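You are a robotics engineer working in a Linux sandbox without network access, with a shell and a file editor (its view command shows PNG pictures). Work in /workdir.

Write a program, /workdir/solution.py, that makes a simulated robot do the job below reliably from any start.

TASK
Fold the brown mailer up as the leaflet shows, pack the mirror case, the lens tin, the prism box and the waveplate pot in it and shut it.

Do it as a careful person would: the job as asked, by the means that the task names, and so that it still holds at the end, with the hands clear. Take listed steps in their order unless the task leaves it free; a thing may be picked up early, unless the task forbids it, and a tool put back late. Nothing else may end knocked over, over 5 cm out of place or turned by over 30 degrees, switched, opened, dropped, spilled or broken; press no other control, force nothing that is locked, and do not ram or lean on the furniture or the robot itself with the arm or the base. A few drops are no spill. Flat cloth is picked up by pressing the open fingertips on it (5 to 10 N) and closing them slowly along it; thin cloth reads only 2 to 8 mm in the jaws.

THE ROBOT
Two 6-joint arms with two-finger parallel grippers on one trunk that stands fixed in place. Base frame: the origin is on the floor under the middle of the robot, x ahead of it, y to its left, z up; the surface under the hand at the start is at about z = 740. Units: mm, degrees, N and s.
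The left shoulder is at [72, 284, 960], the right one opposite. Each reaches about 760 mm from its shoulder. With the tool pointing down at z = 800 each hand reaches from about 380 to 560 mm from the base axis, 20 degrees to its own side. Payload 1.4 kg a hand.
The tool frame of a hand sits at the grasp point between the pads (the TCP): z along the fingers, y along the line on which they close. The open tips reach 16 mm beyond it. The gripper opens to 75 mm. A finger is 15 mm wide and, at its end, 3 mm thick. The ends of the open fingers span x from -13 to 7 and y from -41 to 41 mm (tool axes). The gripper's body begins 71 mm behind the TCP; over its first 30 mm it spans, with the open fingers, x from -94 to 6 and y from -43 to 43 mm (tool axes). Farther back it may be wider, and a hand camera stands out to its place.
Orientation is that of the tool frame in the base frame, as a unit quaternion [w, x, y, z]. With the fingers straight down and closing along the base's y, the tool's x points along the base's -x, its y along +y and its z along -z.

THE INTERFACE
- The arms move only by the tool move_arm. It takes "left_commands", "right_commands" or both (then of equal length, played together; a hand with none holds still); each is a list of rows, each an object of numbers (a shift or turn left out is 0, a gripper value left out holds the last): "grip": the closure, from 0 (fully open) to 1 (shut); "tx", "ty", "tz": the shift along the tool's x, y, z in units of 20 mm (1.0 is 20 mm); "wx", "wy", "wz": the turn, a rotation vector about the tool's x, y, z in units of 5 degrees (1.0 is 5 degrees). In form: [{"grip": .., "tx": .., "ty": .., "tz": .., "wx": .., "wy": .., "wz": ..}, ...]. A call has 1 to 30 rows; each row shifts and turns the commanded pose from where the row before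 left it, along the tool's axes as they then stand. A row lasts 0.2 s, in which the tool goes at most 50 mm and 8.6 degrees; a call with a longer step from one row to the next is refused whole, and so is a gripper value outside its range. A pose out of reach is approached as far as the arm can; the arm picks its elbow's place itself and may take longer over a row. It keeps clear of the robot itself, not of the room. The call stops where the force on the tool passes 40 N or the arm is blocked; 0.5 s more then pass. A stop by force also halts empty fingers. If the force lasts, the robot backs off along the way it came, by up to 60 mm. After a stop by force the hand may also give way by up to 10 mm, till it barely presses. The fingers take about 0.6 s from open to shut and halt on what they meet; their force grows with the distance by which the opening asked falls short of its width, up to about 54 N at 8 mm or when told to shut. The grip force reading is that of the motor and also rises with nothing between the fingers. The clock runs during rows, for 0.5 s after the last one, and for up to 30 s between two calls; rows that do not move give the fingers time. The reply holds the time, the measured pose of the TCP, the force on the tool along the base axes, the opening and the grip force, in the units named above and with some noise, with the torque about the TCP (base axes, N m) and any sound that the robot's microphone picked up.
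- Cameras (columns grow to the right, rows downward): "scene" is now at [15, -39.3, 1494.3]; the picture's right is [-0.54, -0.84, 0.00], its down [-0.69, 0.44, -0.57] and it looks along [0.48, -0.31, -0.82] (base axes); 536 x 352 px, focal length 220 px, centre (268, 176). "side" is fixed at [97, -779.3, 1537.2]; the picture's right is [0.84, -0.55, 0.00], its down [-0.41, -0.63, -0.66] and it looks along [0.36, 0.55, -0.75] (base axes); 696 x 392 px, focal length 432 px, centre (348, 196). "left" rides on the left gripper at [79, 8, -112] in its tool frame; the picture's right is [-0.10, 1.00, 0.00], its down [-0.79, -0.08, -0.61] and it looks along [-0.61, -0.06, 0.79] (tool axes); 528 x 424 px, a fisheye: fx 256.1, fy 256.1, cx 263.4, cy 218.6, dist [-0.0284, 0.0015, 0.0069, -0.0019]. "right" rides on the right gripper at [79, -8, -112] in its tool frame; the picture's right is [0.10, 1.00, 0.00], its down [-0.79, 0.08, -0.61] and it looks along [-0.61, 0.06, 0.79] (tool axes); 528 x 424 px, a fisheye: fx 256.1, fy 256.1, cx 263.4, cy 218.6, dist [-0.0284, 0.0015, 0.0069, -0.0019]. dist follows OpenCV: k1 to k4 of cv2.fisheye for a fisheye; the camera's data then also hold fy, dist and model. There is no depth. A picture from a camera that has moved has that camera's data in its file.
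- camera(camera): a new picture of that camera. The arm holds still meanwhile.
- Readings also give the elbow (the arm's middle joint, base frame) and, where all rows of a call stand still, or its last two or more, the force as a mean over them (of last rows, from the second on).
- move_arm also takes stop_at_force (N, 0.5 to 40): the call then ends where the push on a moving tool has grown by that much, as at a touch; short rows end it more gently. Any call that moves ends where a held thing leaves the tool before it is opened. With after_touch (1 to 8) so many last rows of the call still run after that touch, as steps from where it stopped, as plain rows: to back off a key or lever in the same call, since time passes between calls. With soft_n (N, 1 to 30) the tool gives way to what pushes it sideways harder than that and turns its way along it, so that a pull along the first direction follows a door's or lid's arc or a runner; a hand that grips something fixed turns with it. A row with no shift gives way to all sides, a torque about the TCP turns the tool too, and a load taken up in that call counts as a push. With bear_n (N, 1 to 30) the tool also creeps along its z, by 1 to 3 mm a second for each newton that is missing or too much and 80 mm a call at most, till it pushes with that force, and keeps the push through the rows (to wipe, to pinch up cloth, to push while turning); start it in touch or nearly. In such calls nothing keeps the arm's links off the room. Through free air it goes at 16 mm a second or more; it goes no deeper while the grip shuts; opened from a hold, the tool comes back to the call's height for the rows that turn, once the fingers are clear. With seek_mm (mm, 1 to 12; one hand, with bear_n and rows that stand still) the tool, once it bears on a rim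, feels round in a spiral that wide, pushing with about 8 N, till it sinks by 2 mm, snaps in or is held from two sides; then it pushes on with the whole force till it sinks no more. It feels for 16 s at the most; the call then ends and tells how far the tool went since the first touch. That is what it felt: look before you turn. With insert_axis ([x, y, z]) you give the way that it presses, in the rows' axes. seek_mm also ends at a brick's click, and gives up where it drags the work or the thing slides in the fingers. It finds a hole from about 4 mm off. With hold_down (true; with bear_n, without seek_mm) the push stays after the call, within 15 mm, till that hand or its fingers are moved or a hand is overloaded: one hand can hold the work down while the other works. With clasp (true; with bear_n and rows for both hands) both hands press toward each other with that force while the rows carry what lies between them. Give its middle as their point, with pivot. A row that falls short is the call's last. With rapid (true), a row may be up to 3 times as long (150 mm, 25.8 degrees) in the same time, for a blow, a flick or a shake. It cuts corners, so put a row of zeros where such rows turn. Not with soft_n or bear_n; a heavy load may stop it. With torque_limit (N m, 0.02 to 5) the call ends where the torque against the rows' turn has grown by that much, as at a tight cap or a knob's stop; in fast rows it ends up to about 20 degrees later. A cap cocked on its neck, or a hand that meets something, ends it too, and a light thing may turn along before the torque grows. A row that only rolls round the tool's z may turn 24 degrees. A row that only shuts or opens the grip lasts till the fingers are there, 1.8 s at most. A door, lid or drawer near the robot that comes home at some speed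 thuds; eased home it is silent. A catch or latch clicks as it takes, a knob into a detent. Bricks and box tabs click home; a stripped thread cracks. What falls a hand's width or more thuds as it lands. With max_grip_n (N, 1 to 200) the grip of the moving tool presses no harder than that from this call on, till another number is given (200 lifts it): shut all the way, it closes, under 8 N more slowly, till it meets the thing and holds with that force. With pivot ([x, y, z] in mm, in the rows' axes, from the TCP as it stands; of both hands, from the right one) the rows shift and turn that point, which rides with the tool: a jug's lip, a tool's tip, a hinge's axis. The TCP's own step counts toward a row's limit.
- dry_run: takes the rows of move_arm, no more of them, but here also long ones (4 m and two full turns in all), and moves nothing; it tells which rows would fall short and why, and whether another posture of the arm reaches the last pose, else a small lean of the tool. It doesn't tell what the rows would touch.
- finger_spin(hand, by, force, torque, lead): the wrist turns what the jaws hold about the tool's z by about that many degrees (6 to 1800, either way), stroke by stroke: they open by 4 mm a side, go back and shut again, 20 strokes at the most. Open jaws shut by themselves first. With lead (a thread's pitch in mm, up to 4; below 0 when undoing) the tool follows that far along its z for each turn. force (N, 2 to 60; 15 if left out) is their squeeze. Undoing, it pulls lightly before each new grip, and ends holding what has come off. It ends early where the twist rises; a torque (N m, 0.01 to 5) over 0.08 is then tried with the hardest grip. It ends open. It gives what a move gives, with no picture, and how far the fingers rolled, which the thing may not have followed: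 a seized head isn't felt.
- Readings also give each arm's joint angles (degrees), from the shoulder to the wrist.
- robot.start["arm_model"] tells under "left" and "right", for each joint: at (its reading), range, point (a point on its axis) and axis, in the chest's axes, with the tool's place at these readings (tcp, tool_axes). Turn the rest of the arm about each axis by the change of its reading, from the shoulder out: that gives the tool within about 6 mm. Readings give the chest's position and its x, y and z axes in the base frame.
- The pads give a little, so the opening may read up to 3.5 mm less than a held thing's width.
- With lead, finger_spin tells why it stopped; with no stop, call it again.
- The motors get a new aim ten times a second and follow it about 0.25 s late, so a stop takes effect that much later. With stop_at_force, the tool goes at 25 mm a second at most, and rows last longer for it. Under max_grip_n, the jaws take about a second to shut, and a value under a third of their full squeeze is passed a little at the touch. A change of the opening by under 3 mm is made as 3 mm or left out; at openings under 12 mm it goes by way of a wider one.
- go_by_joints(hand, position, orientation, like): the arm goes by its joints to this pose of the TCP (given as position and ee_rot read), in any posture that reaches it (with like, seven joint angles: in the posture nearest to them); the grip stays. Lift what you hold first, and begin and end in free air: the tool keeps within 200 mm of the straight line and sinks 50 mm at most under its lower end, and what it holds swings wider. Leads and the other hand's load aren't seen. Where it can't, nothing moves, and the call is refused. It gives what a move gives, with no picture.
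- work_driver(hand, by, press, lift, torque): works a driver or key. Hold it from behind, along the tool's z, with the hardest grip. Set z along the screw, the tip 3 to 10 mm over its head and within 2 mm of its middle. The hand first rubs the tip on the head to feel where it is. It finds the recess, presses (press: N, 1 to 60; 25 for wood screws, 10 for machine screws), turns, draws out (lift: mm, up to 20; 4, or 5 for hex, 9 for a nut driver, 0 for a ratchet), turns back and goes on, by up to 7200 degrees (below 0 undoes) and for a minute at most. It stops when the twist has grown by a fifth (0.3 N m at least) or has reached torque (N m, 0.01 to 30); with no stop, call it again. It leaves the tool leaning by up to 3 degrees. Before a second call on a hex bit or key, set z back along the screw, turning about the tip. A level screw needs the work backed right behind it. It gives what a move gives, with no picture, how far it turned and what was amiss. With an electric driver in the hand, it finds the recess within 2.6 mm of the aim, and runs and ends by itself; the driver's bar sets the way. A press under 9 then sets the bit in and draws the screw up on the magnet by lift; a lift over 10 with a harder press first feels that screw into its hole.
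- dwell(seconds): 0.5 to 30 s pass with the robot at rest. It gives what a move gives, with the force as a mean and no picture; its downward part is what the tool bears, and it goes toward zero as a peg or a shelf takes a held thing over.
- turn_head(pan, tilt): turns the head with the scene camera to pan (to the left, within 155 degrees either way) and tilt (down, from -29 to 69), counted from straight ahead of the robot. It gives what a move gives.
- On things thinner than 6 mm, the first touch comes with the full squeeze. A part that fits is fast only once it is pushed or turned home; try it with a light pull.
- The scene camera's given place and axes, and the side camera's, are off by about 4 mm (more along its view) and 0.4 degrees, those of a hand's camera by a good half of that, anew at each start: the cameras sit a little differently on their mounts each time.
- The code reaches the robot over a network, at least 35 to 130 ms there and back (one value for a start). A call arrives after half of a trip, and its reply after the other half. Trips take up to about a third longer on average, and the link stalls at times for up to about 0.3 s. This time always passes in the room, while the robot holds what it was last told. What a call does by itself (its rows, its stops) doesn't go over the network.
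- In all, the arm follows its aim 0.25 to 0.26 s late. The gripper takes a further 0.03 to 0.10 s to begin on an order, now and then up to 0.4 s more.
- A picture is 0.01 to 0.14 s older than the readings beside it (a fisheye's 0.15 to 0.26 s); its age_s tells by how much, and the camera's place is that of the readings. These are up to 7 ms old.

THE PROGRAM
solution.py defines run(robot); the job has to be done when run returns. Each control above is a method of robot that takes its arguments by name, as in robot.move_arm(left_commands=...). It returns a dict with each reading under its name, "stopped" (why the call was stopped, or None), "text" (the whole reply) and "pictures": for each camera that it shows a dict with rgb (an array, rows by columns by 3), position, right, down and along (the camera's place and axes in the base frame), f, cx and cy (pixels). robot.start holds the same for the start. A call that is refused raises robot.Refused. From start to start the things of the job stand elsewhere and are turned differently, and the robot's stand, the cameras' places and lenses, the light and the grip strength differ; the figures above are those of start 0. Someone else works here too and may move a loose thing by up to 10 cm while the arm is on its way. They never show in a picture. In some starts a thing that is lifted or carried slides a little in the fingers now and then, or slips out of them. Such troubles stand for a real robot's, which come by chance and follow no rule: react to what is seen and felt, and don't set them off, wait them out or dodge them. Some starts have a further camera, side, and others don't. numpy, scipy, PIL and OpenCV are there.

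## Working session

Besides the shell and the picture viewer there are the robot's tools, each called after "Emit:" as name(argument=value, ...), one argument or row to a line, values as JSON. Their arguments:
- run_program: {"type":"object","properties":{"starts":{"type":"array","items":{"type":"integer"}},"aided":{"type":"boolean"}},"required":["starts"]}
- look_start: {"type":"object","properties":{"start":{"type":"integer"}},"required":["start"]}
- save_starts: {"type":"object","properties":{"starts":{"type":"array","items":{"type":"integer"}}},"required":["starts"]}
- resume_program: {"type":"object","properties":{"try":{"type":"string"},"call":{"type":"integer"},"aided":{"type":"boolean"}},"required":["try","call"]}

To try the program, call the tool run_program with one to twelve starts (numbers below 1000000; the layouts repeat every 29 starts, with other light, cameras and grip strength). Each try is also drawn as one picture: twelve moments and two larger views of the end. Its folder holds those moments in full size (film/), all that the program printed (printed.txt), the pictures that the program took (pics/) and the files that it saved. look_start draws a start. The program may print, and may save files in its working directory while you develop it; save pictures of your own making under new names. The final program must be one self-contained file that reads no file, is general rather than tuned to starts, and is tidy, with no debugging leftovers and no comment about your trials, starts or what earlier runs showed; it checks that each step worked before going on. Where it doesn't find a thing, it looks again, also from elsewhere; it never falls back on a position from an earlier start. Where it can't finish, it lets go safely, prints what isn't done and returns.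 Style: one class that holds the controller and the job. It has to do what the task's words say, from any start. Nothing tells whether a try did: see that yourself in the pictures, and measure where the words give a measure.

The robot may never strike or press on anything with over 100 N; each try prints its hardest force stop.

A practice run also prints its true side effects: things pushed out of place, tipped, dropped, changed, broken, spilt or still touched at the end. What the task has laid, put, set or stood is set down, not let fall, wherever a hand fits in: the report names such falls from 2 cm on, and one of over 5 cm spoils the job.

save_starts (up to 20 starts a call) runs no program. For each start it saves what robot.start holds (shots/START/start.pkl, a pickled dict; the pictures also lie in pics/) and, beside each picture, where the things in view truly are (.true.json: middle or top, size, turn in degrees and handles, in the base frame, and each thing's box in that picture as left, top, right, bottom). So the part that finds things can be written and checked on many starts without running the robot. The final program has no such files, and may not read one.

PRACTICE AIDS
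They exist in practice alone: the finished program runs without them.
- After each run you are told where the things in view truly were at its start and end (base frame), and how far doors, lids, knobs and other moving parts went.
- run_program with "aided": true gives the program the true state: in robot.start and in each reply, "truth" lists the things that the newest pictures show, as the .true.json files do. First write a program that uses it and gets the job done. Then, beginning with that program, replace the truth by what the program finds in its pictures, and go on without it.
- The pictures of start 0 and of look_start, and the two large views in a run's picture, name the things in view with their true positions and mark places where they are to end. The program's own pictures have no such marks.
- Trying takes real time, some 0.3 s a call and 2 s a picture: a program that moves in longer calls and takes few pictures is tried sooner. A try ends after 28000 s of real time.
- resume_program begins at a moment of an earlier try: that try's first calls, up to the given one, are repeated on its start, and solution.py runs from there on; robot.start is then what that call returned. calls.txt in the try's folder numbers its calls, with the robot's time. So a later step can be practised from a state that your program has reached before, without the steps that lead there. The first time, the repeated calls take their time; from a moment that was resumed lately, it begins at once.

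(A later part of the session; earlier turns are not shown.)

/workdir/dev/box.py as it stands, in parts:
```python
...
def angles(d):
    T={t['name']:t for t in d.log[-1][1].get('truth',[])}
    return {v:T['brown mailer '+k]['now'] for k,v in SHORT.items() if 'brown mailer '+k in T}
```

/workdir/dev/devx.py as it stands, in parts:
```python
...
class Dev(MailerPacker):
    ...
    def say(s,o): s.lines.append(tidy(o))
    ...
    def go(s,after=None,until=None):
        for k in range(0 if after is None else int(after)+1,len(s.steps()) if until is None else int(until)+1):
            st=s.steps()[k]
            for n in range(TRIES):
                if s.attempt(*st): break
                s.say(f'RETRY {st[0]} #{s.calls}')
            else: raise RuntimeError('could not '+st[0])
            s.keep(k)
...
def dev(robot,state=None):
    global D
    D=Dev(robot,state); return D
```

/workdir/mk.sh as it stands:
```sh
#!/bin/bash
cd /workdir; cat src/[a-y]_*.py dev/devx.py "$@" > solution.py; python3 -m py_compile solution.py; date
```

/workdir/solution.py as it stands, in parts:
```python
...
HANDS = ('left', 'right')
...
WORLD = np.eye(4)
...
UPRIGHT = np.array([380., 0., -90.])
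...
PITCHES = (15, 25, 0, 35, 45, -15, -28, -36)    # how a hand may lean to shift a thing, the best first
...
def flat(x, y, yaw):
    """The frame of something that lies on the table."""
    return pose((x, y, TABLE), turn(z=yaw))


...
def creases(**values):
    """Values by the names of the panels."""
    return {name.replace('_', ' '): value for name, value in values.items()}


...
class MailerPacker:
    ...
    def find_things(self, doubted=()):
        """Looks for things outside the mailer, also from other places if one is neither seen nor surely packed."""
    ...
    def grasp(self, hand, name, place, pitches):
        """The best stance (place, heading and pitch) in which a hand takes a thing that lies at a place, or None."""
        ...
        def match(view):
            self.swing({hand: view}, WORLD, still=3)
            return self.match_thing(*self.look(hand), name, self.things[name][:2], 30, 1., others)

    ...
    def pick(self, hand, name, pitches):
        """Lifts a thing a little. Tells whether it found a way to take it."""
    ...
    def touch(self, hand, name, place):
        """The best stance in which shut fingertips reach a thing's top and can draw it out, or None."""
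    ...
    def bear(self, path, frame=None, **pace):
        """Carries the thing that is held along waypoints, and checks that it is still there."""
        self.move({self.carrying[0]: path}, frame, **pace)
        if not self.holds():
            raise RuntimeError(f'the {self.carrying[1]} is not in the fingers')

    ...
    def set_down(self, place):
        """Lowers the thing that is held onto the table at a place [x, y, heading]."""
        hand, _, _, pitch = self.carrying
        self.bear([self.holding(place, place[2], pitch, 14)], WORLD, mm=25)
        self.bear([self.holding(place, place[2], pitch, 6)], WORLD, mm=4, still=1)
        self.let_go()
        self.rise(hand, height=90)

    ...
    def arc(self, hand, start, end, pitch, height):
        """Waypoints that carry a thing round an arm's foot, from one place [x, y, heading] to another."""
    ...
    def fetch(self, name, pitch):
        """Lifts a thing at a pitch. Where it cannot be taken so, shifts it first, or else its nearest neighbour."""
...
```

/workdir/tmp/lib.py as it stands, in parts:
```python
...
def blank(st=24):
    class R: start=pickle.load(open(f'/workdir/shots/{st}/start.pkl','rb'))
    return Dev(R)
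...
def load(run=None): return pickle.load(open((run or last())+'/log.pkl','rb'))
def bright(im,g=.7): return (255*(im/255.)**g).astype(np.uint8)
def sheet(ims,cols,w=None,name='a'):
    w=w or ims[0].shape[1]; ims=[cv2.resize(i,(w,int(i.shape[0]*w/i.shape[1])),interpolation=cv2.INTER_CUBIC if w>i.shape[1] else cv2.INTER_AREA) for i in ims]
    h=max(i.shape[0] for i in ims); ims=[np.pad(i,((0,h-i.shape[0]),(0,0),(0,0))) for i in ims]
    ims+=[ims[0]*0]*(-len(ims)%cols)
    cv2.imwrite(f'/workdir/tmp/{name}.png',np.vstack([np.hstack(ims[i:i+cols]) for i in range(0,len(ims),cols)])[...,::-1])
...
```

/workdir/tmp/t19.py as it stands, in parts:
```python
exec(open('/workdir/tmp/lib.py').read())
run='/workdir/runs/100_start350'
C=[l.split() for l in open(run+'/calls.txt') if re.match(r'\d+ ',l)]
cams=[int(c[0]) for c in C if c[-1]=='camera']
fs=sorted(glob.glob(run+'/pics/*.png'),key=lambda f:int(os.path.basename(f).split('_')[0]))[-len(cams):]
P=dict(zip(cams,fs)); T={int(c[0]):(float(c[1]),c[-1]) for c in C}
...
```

View /workdir/tmp/a.png

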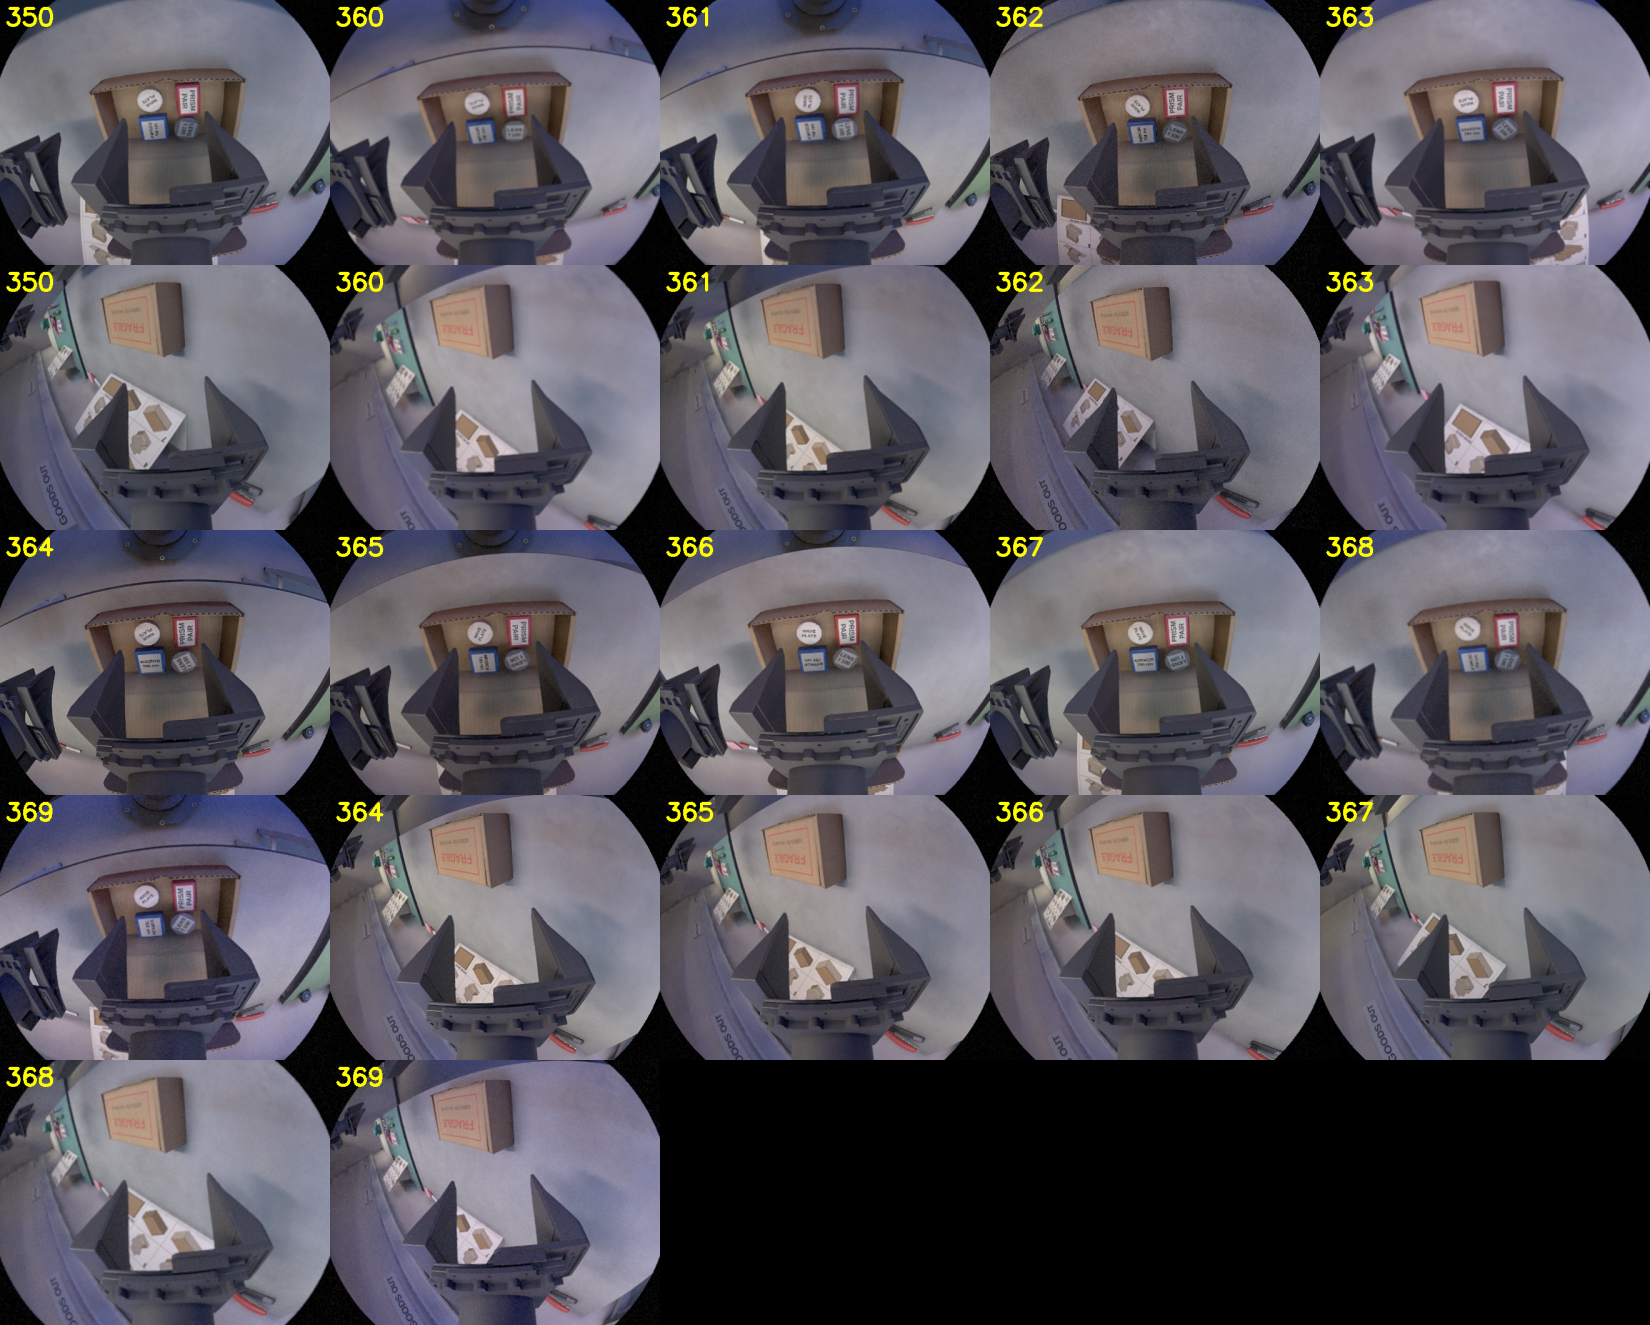

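```bash
cd /workdir && cat > dev/e93.py <<'E'
def job(robot):
    s=dev(robot); s.go(None,2); name='prism box'; hand='right'
    for target in ((266,-444,4),(258,-430,4)):
        s.find_things()
        assert s.pick(hand,name,[0,15,-15]); start,pitch=s.carrying[2:]
        place=np.array(target,float)
        s.bear(s.arc(hand,start,place,pitch,36),WORLD,mm=25); s.set_down(place)
        s.find_things(); s.say(f'--- placed {s.things[name]} true {s.T[name]["centre"]} grasp {s.grasp(hand,name,s.things[name],[19]) is not None}')
        if s.grasp(hand,name,s.things[name],[19]) is None and target[0]==266:
            for k in range(1,8):
                p=s.things[name]+(3*k,-3*k,0)
                if s.grasp(hand,name,p,[19]) is not None: s.things[name]=p; s.say(f'--- pretend {p}'); break
        h=s.fetch(name,19); s.say(f'--- fetched {h} {s.carrying} w {s.now["right_width"]}')
        s.set_down(s.carrying[2])
E
./mk.sh dev/e93.py
python3 - <<'E'
exec(open('/workdir/tmp/lib.py').read())
run='/workdir/runs/101_start369'
C=[l.split() for l in open(run+'/calls.txt') if re.match(r'\d+ ',l)]
cams=[int(c[0]) for c in C if c[-1]=='camera']
fs=sorted(glob.glob(run+'/pics/*.png'),key=lambda f:int(os.path.basename(f).split('_')[0]))[-len(cams):]
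P=dict(zip(cams,fs)); out=[]
print([(c,os.path.basename(P[c])[-8:-4]) for c in cams if c<75 or c>415])
for c in [c for c in cams if 440<c<505][:12]:
    im=bright(cv2.imread(P[c])[...,::-1]).copy(); cv2.putText(im,f'{c}',(8,40),0,1.1,(255,255,0),3); out.append(cv2.resize(im,(536,400)))
sheet(out,4,380)
E
```

```text
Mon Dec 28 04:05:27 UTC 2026
[(5, 'cene'), (6, 'cene'), (8, 'left'), (10, 'left'), (12, 'left'), (14, 'left'), (18, 'ight'), (20, 'ight'), (22, 'ight'), (24, 'ight'), (27, 'cene'), (28, 'cene'), (29, 'cene'), (33, 'cene'), (34, 'cene'), (36, 'ight'), (38, 'ight'), (54, 'cene'), (56, 'left'), (418, 'cene'), (422, 'cene'), (423, 'cene'), (425, 'ight'), (449, 'left'), (454, 'cene'), (458, 'cene'), (459, 'cene'), (461, 'ight'), (478, 'left'), (483, 'cene'), (487, 'cene'), (488, 'cene'), (490, 'ight'), (507, 'left'), (512, 'cene'), (516, 'cene'), (545, 'cene'), (547, 'left')]
```

Emit:
run_program(
  starts=[350,2],
  aided=true,
)

```text
start 350: the program ran to its end; ended at 264 s after 161 calls; force stops 0; side effects: none; picture: runs/102_start350/film.png
truly, at the start (base frame, mm): brown mailer middle [284.0, -136.0, 741.0], turned -103.0 degrees; mirror case middle [463.0, 261.0, 749.0], turned 135.0 degrees; brown mailer inside top [288.0, -137.0, 743.0], turned -103.0 degrees; lens tin middle [436.0, 147.0, 749.0], turned -37.0 degrees; prism box middle [272.0, -500.0, 749.0], turned 2.0 degrees; waveplate pot middle [523.0, -392.0, 749.0], turned -74.0 degrees; brown mailer left front ear middle [221.0, 18.0, 741.0], turned to -0.0 degrees (shut 90.0, open 0.0); brown mailer left outer wall middle [316.0, 0.0, 741.0], turned to 0.0 degrees (shut 90.0, open 0.0); brown mailer left wall top middle [325.0, 34.0, 741.0], turned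 to 0.0 degrees (shut 90.0, open 0.0); brown mailer left inner wall middle [333.0, 67.0, 741.0], turned to 0.0 degrees (shut 90.0, open 0.0); brown mailer right outer wall middle [252.0, -272.0, 741.0], turned to 0.0 degrees (shut 90.0, open 0.0); brown mailer right wall top middle [244.0, -306.0, 741.0], turned to 0.0 degrees (shut 90.0, open 0.0); brown mailer right back ear middle [347.0, -290.0, 741.0], turned to 0.0 degrees (shut 90.0, open 0.0); brown mailer right inner wall middle [236.0, -340.0, 741.0], turned to 0.0 degrees (shut 90.0, open 0.0); brown mailer left back ear middle [409.0, -27.0, 741.0], turned to 0.0 degrees (shut 90.0, open 0.0); brown mailer front wall middle [189.0, -113.0, 741.0], turned to 0.0 degrees (shut 90.0, open 0.0)
truly, at the end (base frame, mm): brown mailer middle [387.0, 37.0, 742.0], turned -164.0 degrees; mirror case middle [457.0, 402.0, 749.0], turned -165.0 degrees; brown mailer inside top [388.0, 33.0, 743.0], turned -164.0 degrees; lens tin middle [532.0, 288.0, 749.0], turned -16.0 degrees; prism box middle [203.0, -474.0, 749.0], turned 4.0 degrees; waveplate pot middle [523.0, -392.0, 749.0], turned -74.0 degrees; brown mailer right lid wing middle [325.0, -185.0, 742.0], turned to 0.2 degrees (shut 90.0, open 0.0); brown mailer tuck flap middle [466.0, -240.0, 742.0], turned to 0.1 degrees (shut 90.0, open 0.0); brown mailer lid middle [440.0, -150.0, 741.0], turned to 0.0 degrees (shut 90.0, open 0.0); brown mailer right back ear middle [284.0, -93.0, 742.0], turned to 0.1 degrees (shut 90.0, open 0.0); brown mailer back wall middle [414.0, -58.0, 742.0], turned to -0.0 degrees (shut 90.0, open 0.0); brown mailer right inner wall middle [186.0, -21.0, 742.0], turned to 0.0 degrees (shut 90.0, open 0.0); brown mailer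 right wall top middle [219.0, -11.0, 742.0], turned to 0.0 degrees (shut 90.0, open 0.0); brown mailer left lid wing middle [557.0, -119.0, 742.0], turned to 0.2 degrees (shut 90.0, open 0.0); brown mailer front wall middle [360.0, 131.0, 741.0], turned to 0.0 degrees (shut 90.0, open 0.0); brown mailer right outer wall middle [252.0, -2.0, 742.0], turned to 0.0 degrees (shut 90.0, open 0.0)
truly, parts that move: brown mailer left front ear turns from 90 (shut) to 0 (open) degrees: -0 at the start, -0 to 0.1 on the way, 0.1 at the end; brown mailer left outer wall turns from 90 (shut) to 0 (open) degrees: 0 at the start, 0 to 0.3 on the way, 0.3 at the end; brown mailer left wall top turns from 90 (shut) to 0 (open) degrees: 0 at the start, -0.1 to 0.1 on the way, -0.1 at the end; brown mailer left inner wall turns from 90 (shut) to 0 (open) degrees: 0 at the start, 0 to 0.1 on the way, 0.1 at the end; brown mailer right outer wall turns from 90 (shut) to 0 (open) degrees: 0 at the start, 0 to 0 on the way, 0 at the end; brown mailer right wall top turns from 90 (shut) to 0 (open) degrees: 0 at the start, 0 to 0 on the way, 0 at the end; brown mailer right back ear turns from 90 (shut) to 0 (open) degrees: 0 at the start, 0 to 0.1 on the way, 0.1 at the end; brown mailer right inner wall turns from 90 (shut) to 0 (open) degrees: 0 at the start, 0 to 0 on the way, 0 at the end
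ABORT #159 RuntimeError('the prism box is not in the fingers') fetch:1623 set_aside:1597 pick:1455 bear:1513

start 2: the program ran to its end; ended at 389 s after 244 calls; force stops 0; side effects: none; picture: runs/102_start2/film.png
truly, at the start (base frame, mm): brown mailer middle [284.0, -136.0, 741.0], turned -103.0 degrees; mirror case middle [463.0, 261.0, 749.0], turned 135.0 degrees; brown mailer inside top [288.0, -137.0, 743.0], turned -103.0 degrees; lens tin middle [436.0, 147.0, 749.0], turned -37.0 degrees; prism box middle [272.0, -500.0, 749.0], turned 2.0 degrees; waveplate pot middle [523.0, -392.0, 749.0], turned -74.0 degrees; brown mailer right back ear middle [347.0, -290.0, 741.0], turned to 0.0 degrees (shut 90.0, open 0.0); brown mailer right outer wall middle [252.0, -272.0, 741.0], turned to 0.0 degrees (shut 90.0, open 0.0); brown mailer right wall top middle [244.0, -306.0, 741.0], turned to 0.0 degrees (shut 90.0, open 0.0); brown mailer back wall middle [380.0, -159.0, 741.0], turned to -0.0 degrees (shut 90.0, open 0.0); brown mailer right inner wall middle [236.0, -340.0, 741.0], turned to 0.0 degrees (shut 90.0, open 0.0); brown mailer right lid wing middle [447.0, -299.0, 741.0], turned to 0.0 degrees (shut 90.0, open 0.0); brown mailer right front ear middle [159.0, -245.0, 741.0], turned to -0.0 degrees (shut 90.0, open 0.0); brown mailer lid middle [473.0, -181.0, 741.0], turned to 0.0 degrees (shut 90.0, open 0.0); brown mailer front wall middle [189.0, -113.0, 741.0], turned to 0.0 degrees (shut 90.0, open 0.0); brown mailer left back ear middle [409.0, -27.0, 741.0], turned to 0.0 degrees (shut 90.0, open 0.0)
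truly, at the end (base frame, mm): brown mailer middle [385.0, 38.0, 742.0], turned -169.0 degrees; mirror case middle [457.0, 402.0, 749.0], turned -165.0 degrees; brown mailer inside top [386.0, 34.0, 743.0], turned -169.0 degrees; lens tin middle [534.0, 276.0, 749.0], turned -16.0 degrees; prism box middle [351.0, -449.0, 749.0], turned -28.0 degrees; waveplate pot middle [523.0, -392.0, 749.0], turned -74.0 degrees; brown mailer tuck flap middle [442.0, -244.0, 742.0], turned to 0.2 degrees (shut 90.0, open 0.0); brown mailer right lid wing middle [306.0, -178.0, 742.0], turned to 0.1 degrees (shut 90.0, open 0.0); brown mailer lid middle [424.0, -153.0, 741.0], turned to 0.0 degrees (shut 90.0, open 0.0); brown mailer right back ear middle [272.0, -84.0, 742.0], turned to 0.1 degrees (shut 90.0, open 0.0); brown mailer left lid wing middle [542.0, -130.0, 742.0], turned to 0.2 degrees (shut 90.0, open 0.0); brown mailer back wall middle [405.0, -59.0, 742.0], turned to -0.0 degrees (shut 90.0, open 0.0); brown mailer front wall middle [366.0, 133.0, 741.0], turned to 0.0 degrees (shut 90.0, open 0.0); brown mailer right front ear middle [234.0, 106.0, 742.0], turned to 0.0 degrees (shut 90.0, open 0.0)
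truly, parts that move: brown mailer right back ear turns from 90 (shut) to 0 (open) degrees: 0 at the start, 0 to 0.1 on the way, 0.1 at the end; brown mailer right outer wall turns from 90 (shut) to 0 (open) degrees: 0 at the start, 0 to 0 on the way, -0 at the end; brown mailer right wall top turns from 90 (shut) to 0 (open) degrees: 0 at the start, 0 to 0 on the way, 0 at the end; brown mailer back wall turns from 90 (shut) to 0 (open) degrees: -0 at the start, -0 to -0 on the way, -0 at the end; brown mailer right inner wall turns from 90 (shut) to 0 (open) degrees: 0 at the start, 0 to 0 on the way, 0 at the end; brown mailer right lid wing turns from 90 (shut) to 0 (open) degrees: 0 at the start, 0 to 0.1 on the way, 0.1 at the end; brown mailer right front ear turns from 90 (shut) to 0 (open) degrees: -0 at the start, -0 to -0 on the way, 0 at the end; brown mailer lid turns from 90 (shut) to 0 (open) degrees: 0 at the start, 0 to 0 on the way, 0 at the end
DONE 244
```

View /workdir/tmp/a.png

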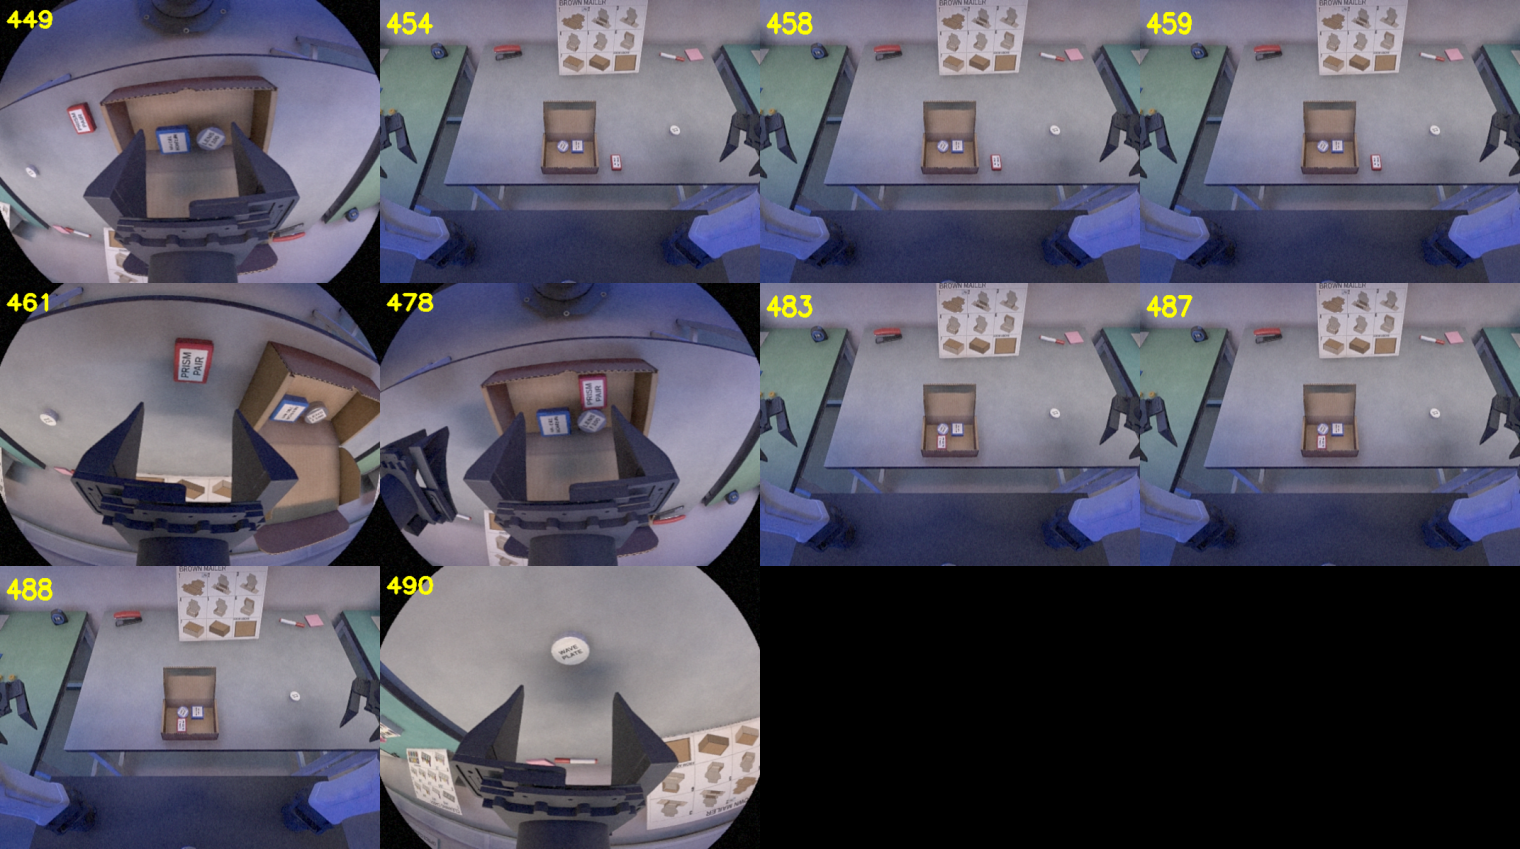

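```bash
cd /workdir && cp old/final_101.py solution.py && for s in 350 2; do echo == $s; sed -n '/state 2 /,$p' runs/102_start$s/notes.txt | cut -c1-190; done; python3 - <<'E'
exec(open('/workdir/tmp/lib.py').read())
L=load('/workdir/runs/102_start350')
for e in L[-14:]:
    t=e['T']['prism box']; print(e['call'],e['name'],t['centre'],t['yaw'],np.round(e['now']['right_position']),e['now']['right_width'],np.round(e['now']['right_contact_force']), 'truth' in e['reply'] and any(x['name']=='prism box' for x in e['reply']['truth']))
E
```

```text
== 350
== state 2 lay the blank out call 128
things {'wave': 0.85, 'mirr': 0.83, 'pris': 0.81, 'lens': 0.78} #132 d=-0,0,-0
see prism box 0.79 [1.8 2.1 -0.2] #134 d=-0,0,0 true-est [-2.6 -0.5] z749 yaw 2 tilt 0
guide [-1 0 0] #136 d=-0,0,0 | r [254 485 27] e[-2 0 -1] F[1 1 1] w64.0
down #137 d=-0,0,0 | r [273 -500 748] e[0 1 0] F[0 0 1] w64.0
things {'wave': 0.85, 'pris': 0.84, 'mirr': 0.83, 'lens': 0.77} #149 d=-0,0,-0
--- placed [265.4 -444.6 4.6] true [266.0, -442.0, 749.0] grasp True
 fit 0.96 LID~0(0) TK~-0(0) #150 d=-0,0,0
see prism box 0.77 [0 3.2 -0.1] #152 d=-0,0,0 true-est [-0.8 -1.9] z749 yaw 4 tilt 0
see prism box 0.80 [0.8 -0.8 -0.1] #154 d=-0,0,0 true-est [-1.6 -1.1] z749 yaw 4 tilt 0
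guide [1 0 1] #156 d=-0,0,0 | r [248 426 27] e[2 0 -1] F[-1 -1 0] w64.2
down #157 d=-0,0,0 | r [264 -442 748] e[-2 1 0] F[1 0 1] w64.2
ABORT #159 RuntimeError('the prism box is not in the fingers') fetch:1623 set_aside:1597 pick:1455 bear:1513
end #161 d=-0,0,0
== 2
== state 2 lay the blank out call 140
things {'mirr': 0.83, 'wave': 0.82, 'pris': 0.82, 'lens': 0.79} #144 d=-0,0,-0
see prism box 0.80 [1.7 2.1 -1.1] #146 d=-0,0,0 true-est [2.7 -1.2] z749 yaw 2 tilt 0
guide [0 0 1] #148 d=-0,0,0 | r [216 505 27] e[0 0 -1] F[1 0 1] w63.8
down #149 d=-0,0,0 | r [275 -500 746] e[1 0 -2] F[0 0 0] w63.8
things {'pris': 0.84, 'mirr': 0.83, 'wave': 0.83, 'lens': 0.78} #161 d=-0,0,-0
--- placed [263.9 -444 4.5] true [263.0, -442.0, 749.0] grasp False
--- pretend [266.9 -447 4.5]
 fit 0.96 LID~0(0) TK~-0(0) #162 d=-0,0,-0
see prism box 0.80 [-2.7 6.6 -0.1] #164 d=-0,0,0 true-est [3.2 -3.4] z749 yaw 4 tilt 0
see prism box 0.80 [0 -1.5 -0.3] #166 d=-0,0,0 true-est [3.2 -1.9] z749 yaw 4 tilt 0
guide [1 -1 1] #168 d=-0,0,0 | r [216 444 27] e[1 -2 -1] F[0 0 1] w64.0
down #169 d=-0,0,0 | r [264 -441 748] e[0 1 0] F[0 1 0] w64.0
things {'pris': 0.84, 'wave': 0.83, 'mirr': 0.83, 'lens': 0.8} #181 d=-0,0,-0
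see prism box 0.80 [1.7 2.3 0.8] #183 d=-0,0,0 true-est [2.4 -0.9] z749 yaw -36 tilt 0
guide [1 1 2] #185 d=-0,0,0 | r [159 510 25] e[2 0 -3] F[0 -1 -1] w64.0
down #186 d=-0,0,0 | r [333 -493 747] e[-1 0 -1] F[0 1 0] w64.0
--- fetched right ('right', 'prism box', array([333.6, -493 , -35.8]), 19) w 39.0
things {'pris': 0.84, 'wave': 0.83, 'mirr': 0.83, 'lens': 0.79} #197 d=-0,0,-0
see prism box 0.81 [1.8 2.2 0.6] #199 d=-0,0,0 true-est [2.5 -1.3] z749 yaw -36 tilt 0
guide [0 -1 0] #201 d=-0,0,0 | r [154 508 28] e[0 -1 0] F[0 0 1] w64.3
down #202 d=-0,0,0 | r [337 -491 749] e[1 0 1] F[0 0 1] w64.3
things {'pris': 0.84, 'mirr': 0.83, 'wave': 0.82, 'lens': 0.79} #214 d=-0,0,-0
--- placed [256.4 -430.2 4.1] true [256.0, -428.0, 749.0] grasp False
 fit 0.96 LID~0(0) TK~-0(0) #215 d=0,0,0
see prism box 0.82 [0.5 1.8 0 ] #217 d=0,0,0 true-est [3.3 -1.5] z749 yaw 4 tilt 0
guide [1 0 -1] #219 d=0,0,0 | r [219 430 29] e[1 -1 1] F[0 1 1] w64.0
down #220 d=0,0,0 | r [256 -428 748] e[-1 0 0] F[1 0 1] w64.0
things {'pris': 0.83, 'mirr': 0.83, 'wave': 0.82, 'lens': 0.79} #232 d=0,0,0
see prism box 0.78 [1.4 2.4 0.9] #234 d=0,0,0 true-est [2.9 -1.6] z749 yaw -28 tilt 0
guide [1 0 0] #236 d=0,0,0 | r [132 475 28] e[2 0 0] F[-1 -1 0] w64.2
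down #237 d=0,0,0 | r [352 -454 747] e[0 -1 -1] F[-1 0 0] w64.2
--- fetched right ('right', 'prism box', array([351.6, -453 , -28.1]), 19) w 39.0
148 go_by_joints [266.0, -442.0, 749.0] 4.0 [ 234. -473.  988.] 74.9 [-0.  0. -2.] True
149 camera [266.0, -442.0, 749.0] 4.0 [ 234. -473.  988.] 74.9 [-0.  0. -2.] True
150 camera [266.0, -442.0, 749.0] 4.0 [ 234. -473.  988.] 74.9 [-0.  0. -2.] True
151 move_arm [266.0, -442.0, 749.0] 4.0 [ 258. -450.  845.] 74.9 [ 0. -1. -0.] True
152 camera [266.0, -442.0, 749.0] 4.0 [ 258. -450.  845.] 74.9 [ 0. -1. -0.] True
153 move_arm [266.0, -442.0, 749.0] 4.0 [ 262. -444.  845.] 74.9 [-1.  0. -1.] True
154 camera [266.0, -442.0, 749.0] 4.0 [ 262. -444.  845.] 74.9 [-1.  0. -1.] True
155 move_arm [212.0, -470.0, 749.0] 4.0 [ 263. -445.  795.] 64.2 [-0. -1.  1.] True
156 move_arm [203.0, -474.0, 749.0] 4.0 [ 262. -445.  783.] 64.2 [ 1.  1. -0.] True
157 move_arm [203.0, -474.0, 749.0] 4.0 [ 262. -444.  764.] 64.2 [1. 0. 1.] True
158 move_arm [203.0, -474.0, 749.0] 4.0 [ 261. -444.  763.] 0.0 [-0.  0.  1.] True
159 move_arm [203.0, -474.0, 749.0] 4.0 [ 264. -446.  793.] 0.0 [ 1. -1. -2.] True
160 camera [203.0, -474.0, 749.0] 4.0 [ 264. -446.  793.] 0.0 [ 1. -1. -2.] True
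161 camera [203.0, -474.0, 749.0] 4.0 [ 264. -446.  793.] 0.0 [ 1. -1. -2.] True
```

```bash
cd /workdir && cat > tmp/t20.py <<'E'
exec(open('/workdir/tmp/lib.py').read())
from multiprocessing import Pool
cv2.setNumThreads(1)
st=pickle.load(open('/workdir/runs/102_start350/2.pkl','rb'))
s=blank(); s.__dict__.update({k:v for k,v in st.items() if k!='robot'})
s.mailer=flat(*UPRIGHT); s.angles={**creases(front_wall=89,back_wall=90,lid=-12,tuck_flap=55)}
for h in HANDS: s.angles.update({f'{h} front ear':90,f'{h} back ear':90,f'{h} outer wall':90,f'{h} wall top':88,f'{h} inner wall':92,f'{h} wing':96})
name='prism box'
def cell(a):
    x,y=a; o=''
    for yaw in (4,94):
        p=np.array([x,y,yaw],float); s.things={name:p}
        o+='P' if s.grasp('right',name,p,[19]) else 'g' if s.grasp('right',name,p,PITCHES) else 't' if s.touch('right',name,p) else '.'
    return o
print(cell((203,-474)))
xs=[170,200,230,260,300,380,480,580,660,720]; ys=[-170,-230,-290,-350,-410,-470,-530,-600,-660]
with Pool(2) as P: R=P.map(cell,[(x,y) for x in xs for y in ys])
print('    ',' '.join(f'{y:4d}' for y in ys))
for i,x in enumerate(xs): print(f'{x:4d}',' '.join(f'{r:>4}' for r in R[i*len(ys):(i+1)*len(ys)]))
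E
time timeout 500 python3 tmp/t20.py; cmp solution.py old/final_101.py && echo final in place
```

```text
gg
     -170 -230 -290 -350 -410 -470 -530 -600 -660
 170   ..   ..   ..   ..   ..   tg   Pg   PP   PP
 200   gt   gt   gt   gt   gt   gg   Pg   PP   PP
 230   tt   gt   gt   gt   gt   PP   PP   PP   PP
 260   tP   gP   gP   gP   gP   PP   PP   PP   PP
 300   tP   gP   gP   gP   gP   PP   PP   PP   PP
 380   tP   PP   PP   PP   PP   PP   PP   PP   PP
 480   gP   PP   PP   PP   PP   PP   PP   PP   gg
 580   Pt   Pt   Pt   Pg   Pg   Pg   gg   gg   gt
 660   gt   gt   gt   gt   gt   gt   gt   tt   ..
 720   gt   gt   gt   gt   gt   tt   ..   ..   ..
final in place
real	0m32.459s
user	0m44.246s
sys	0m0.086s
```

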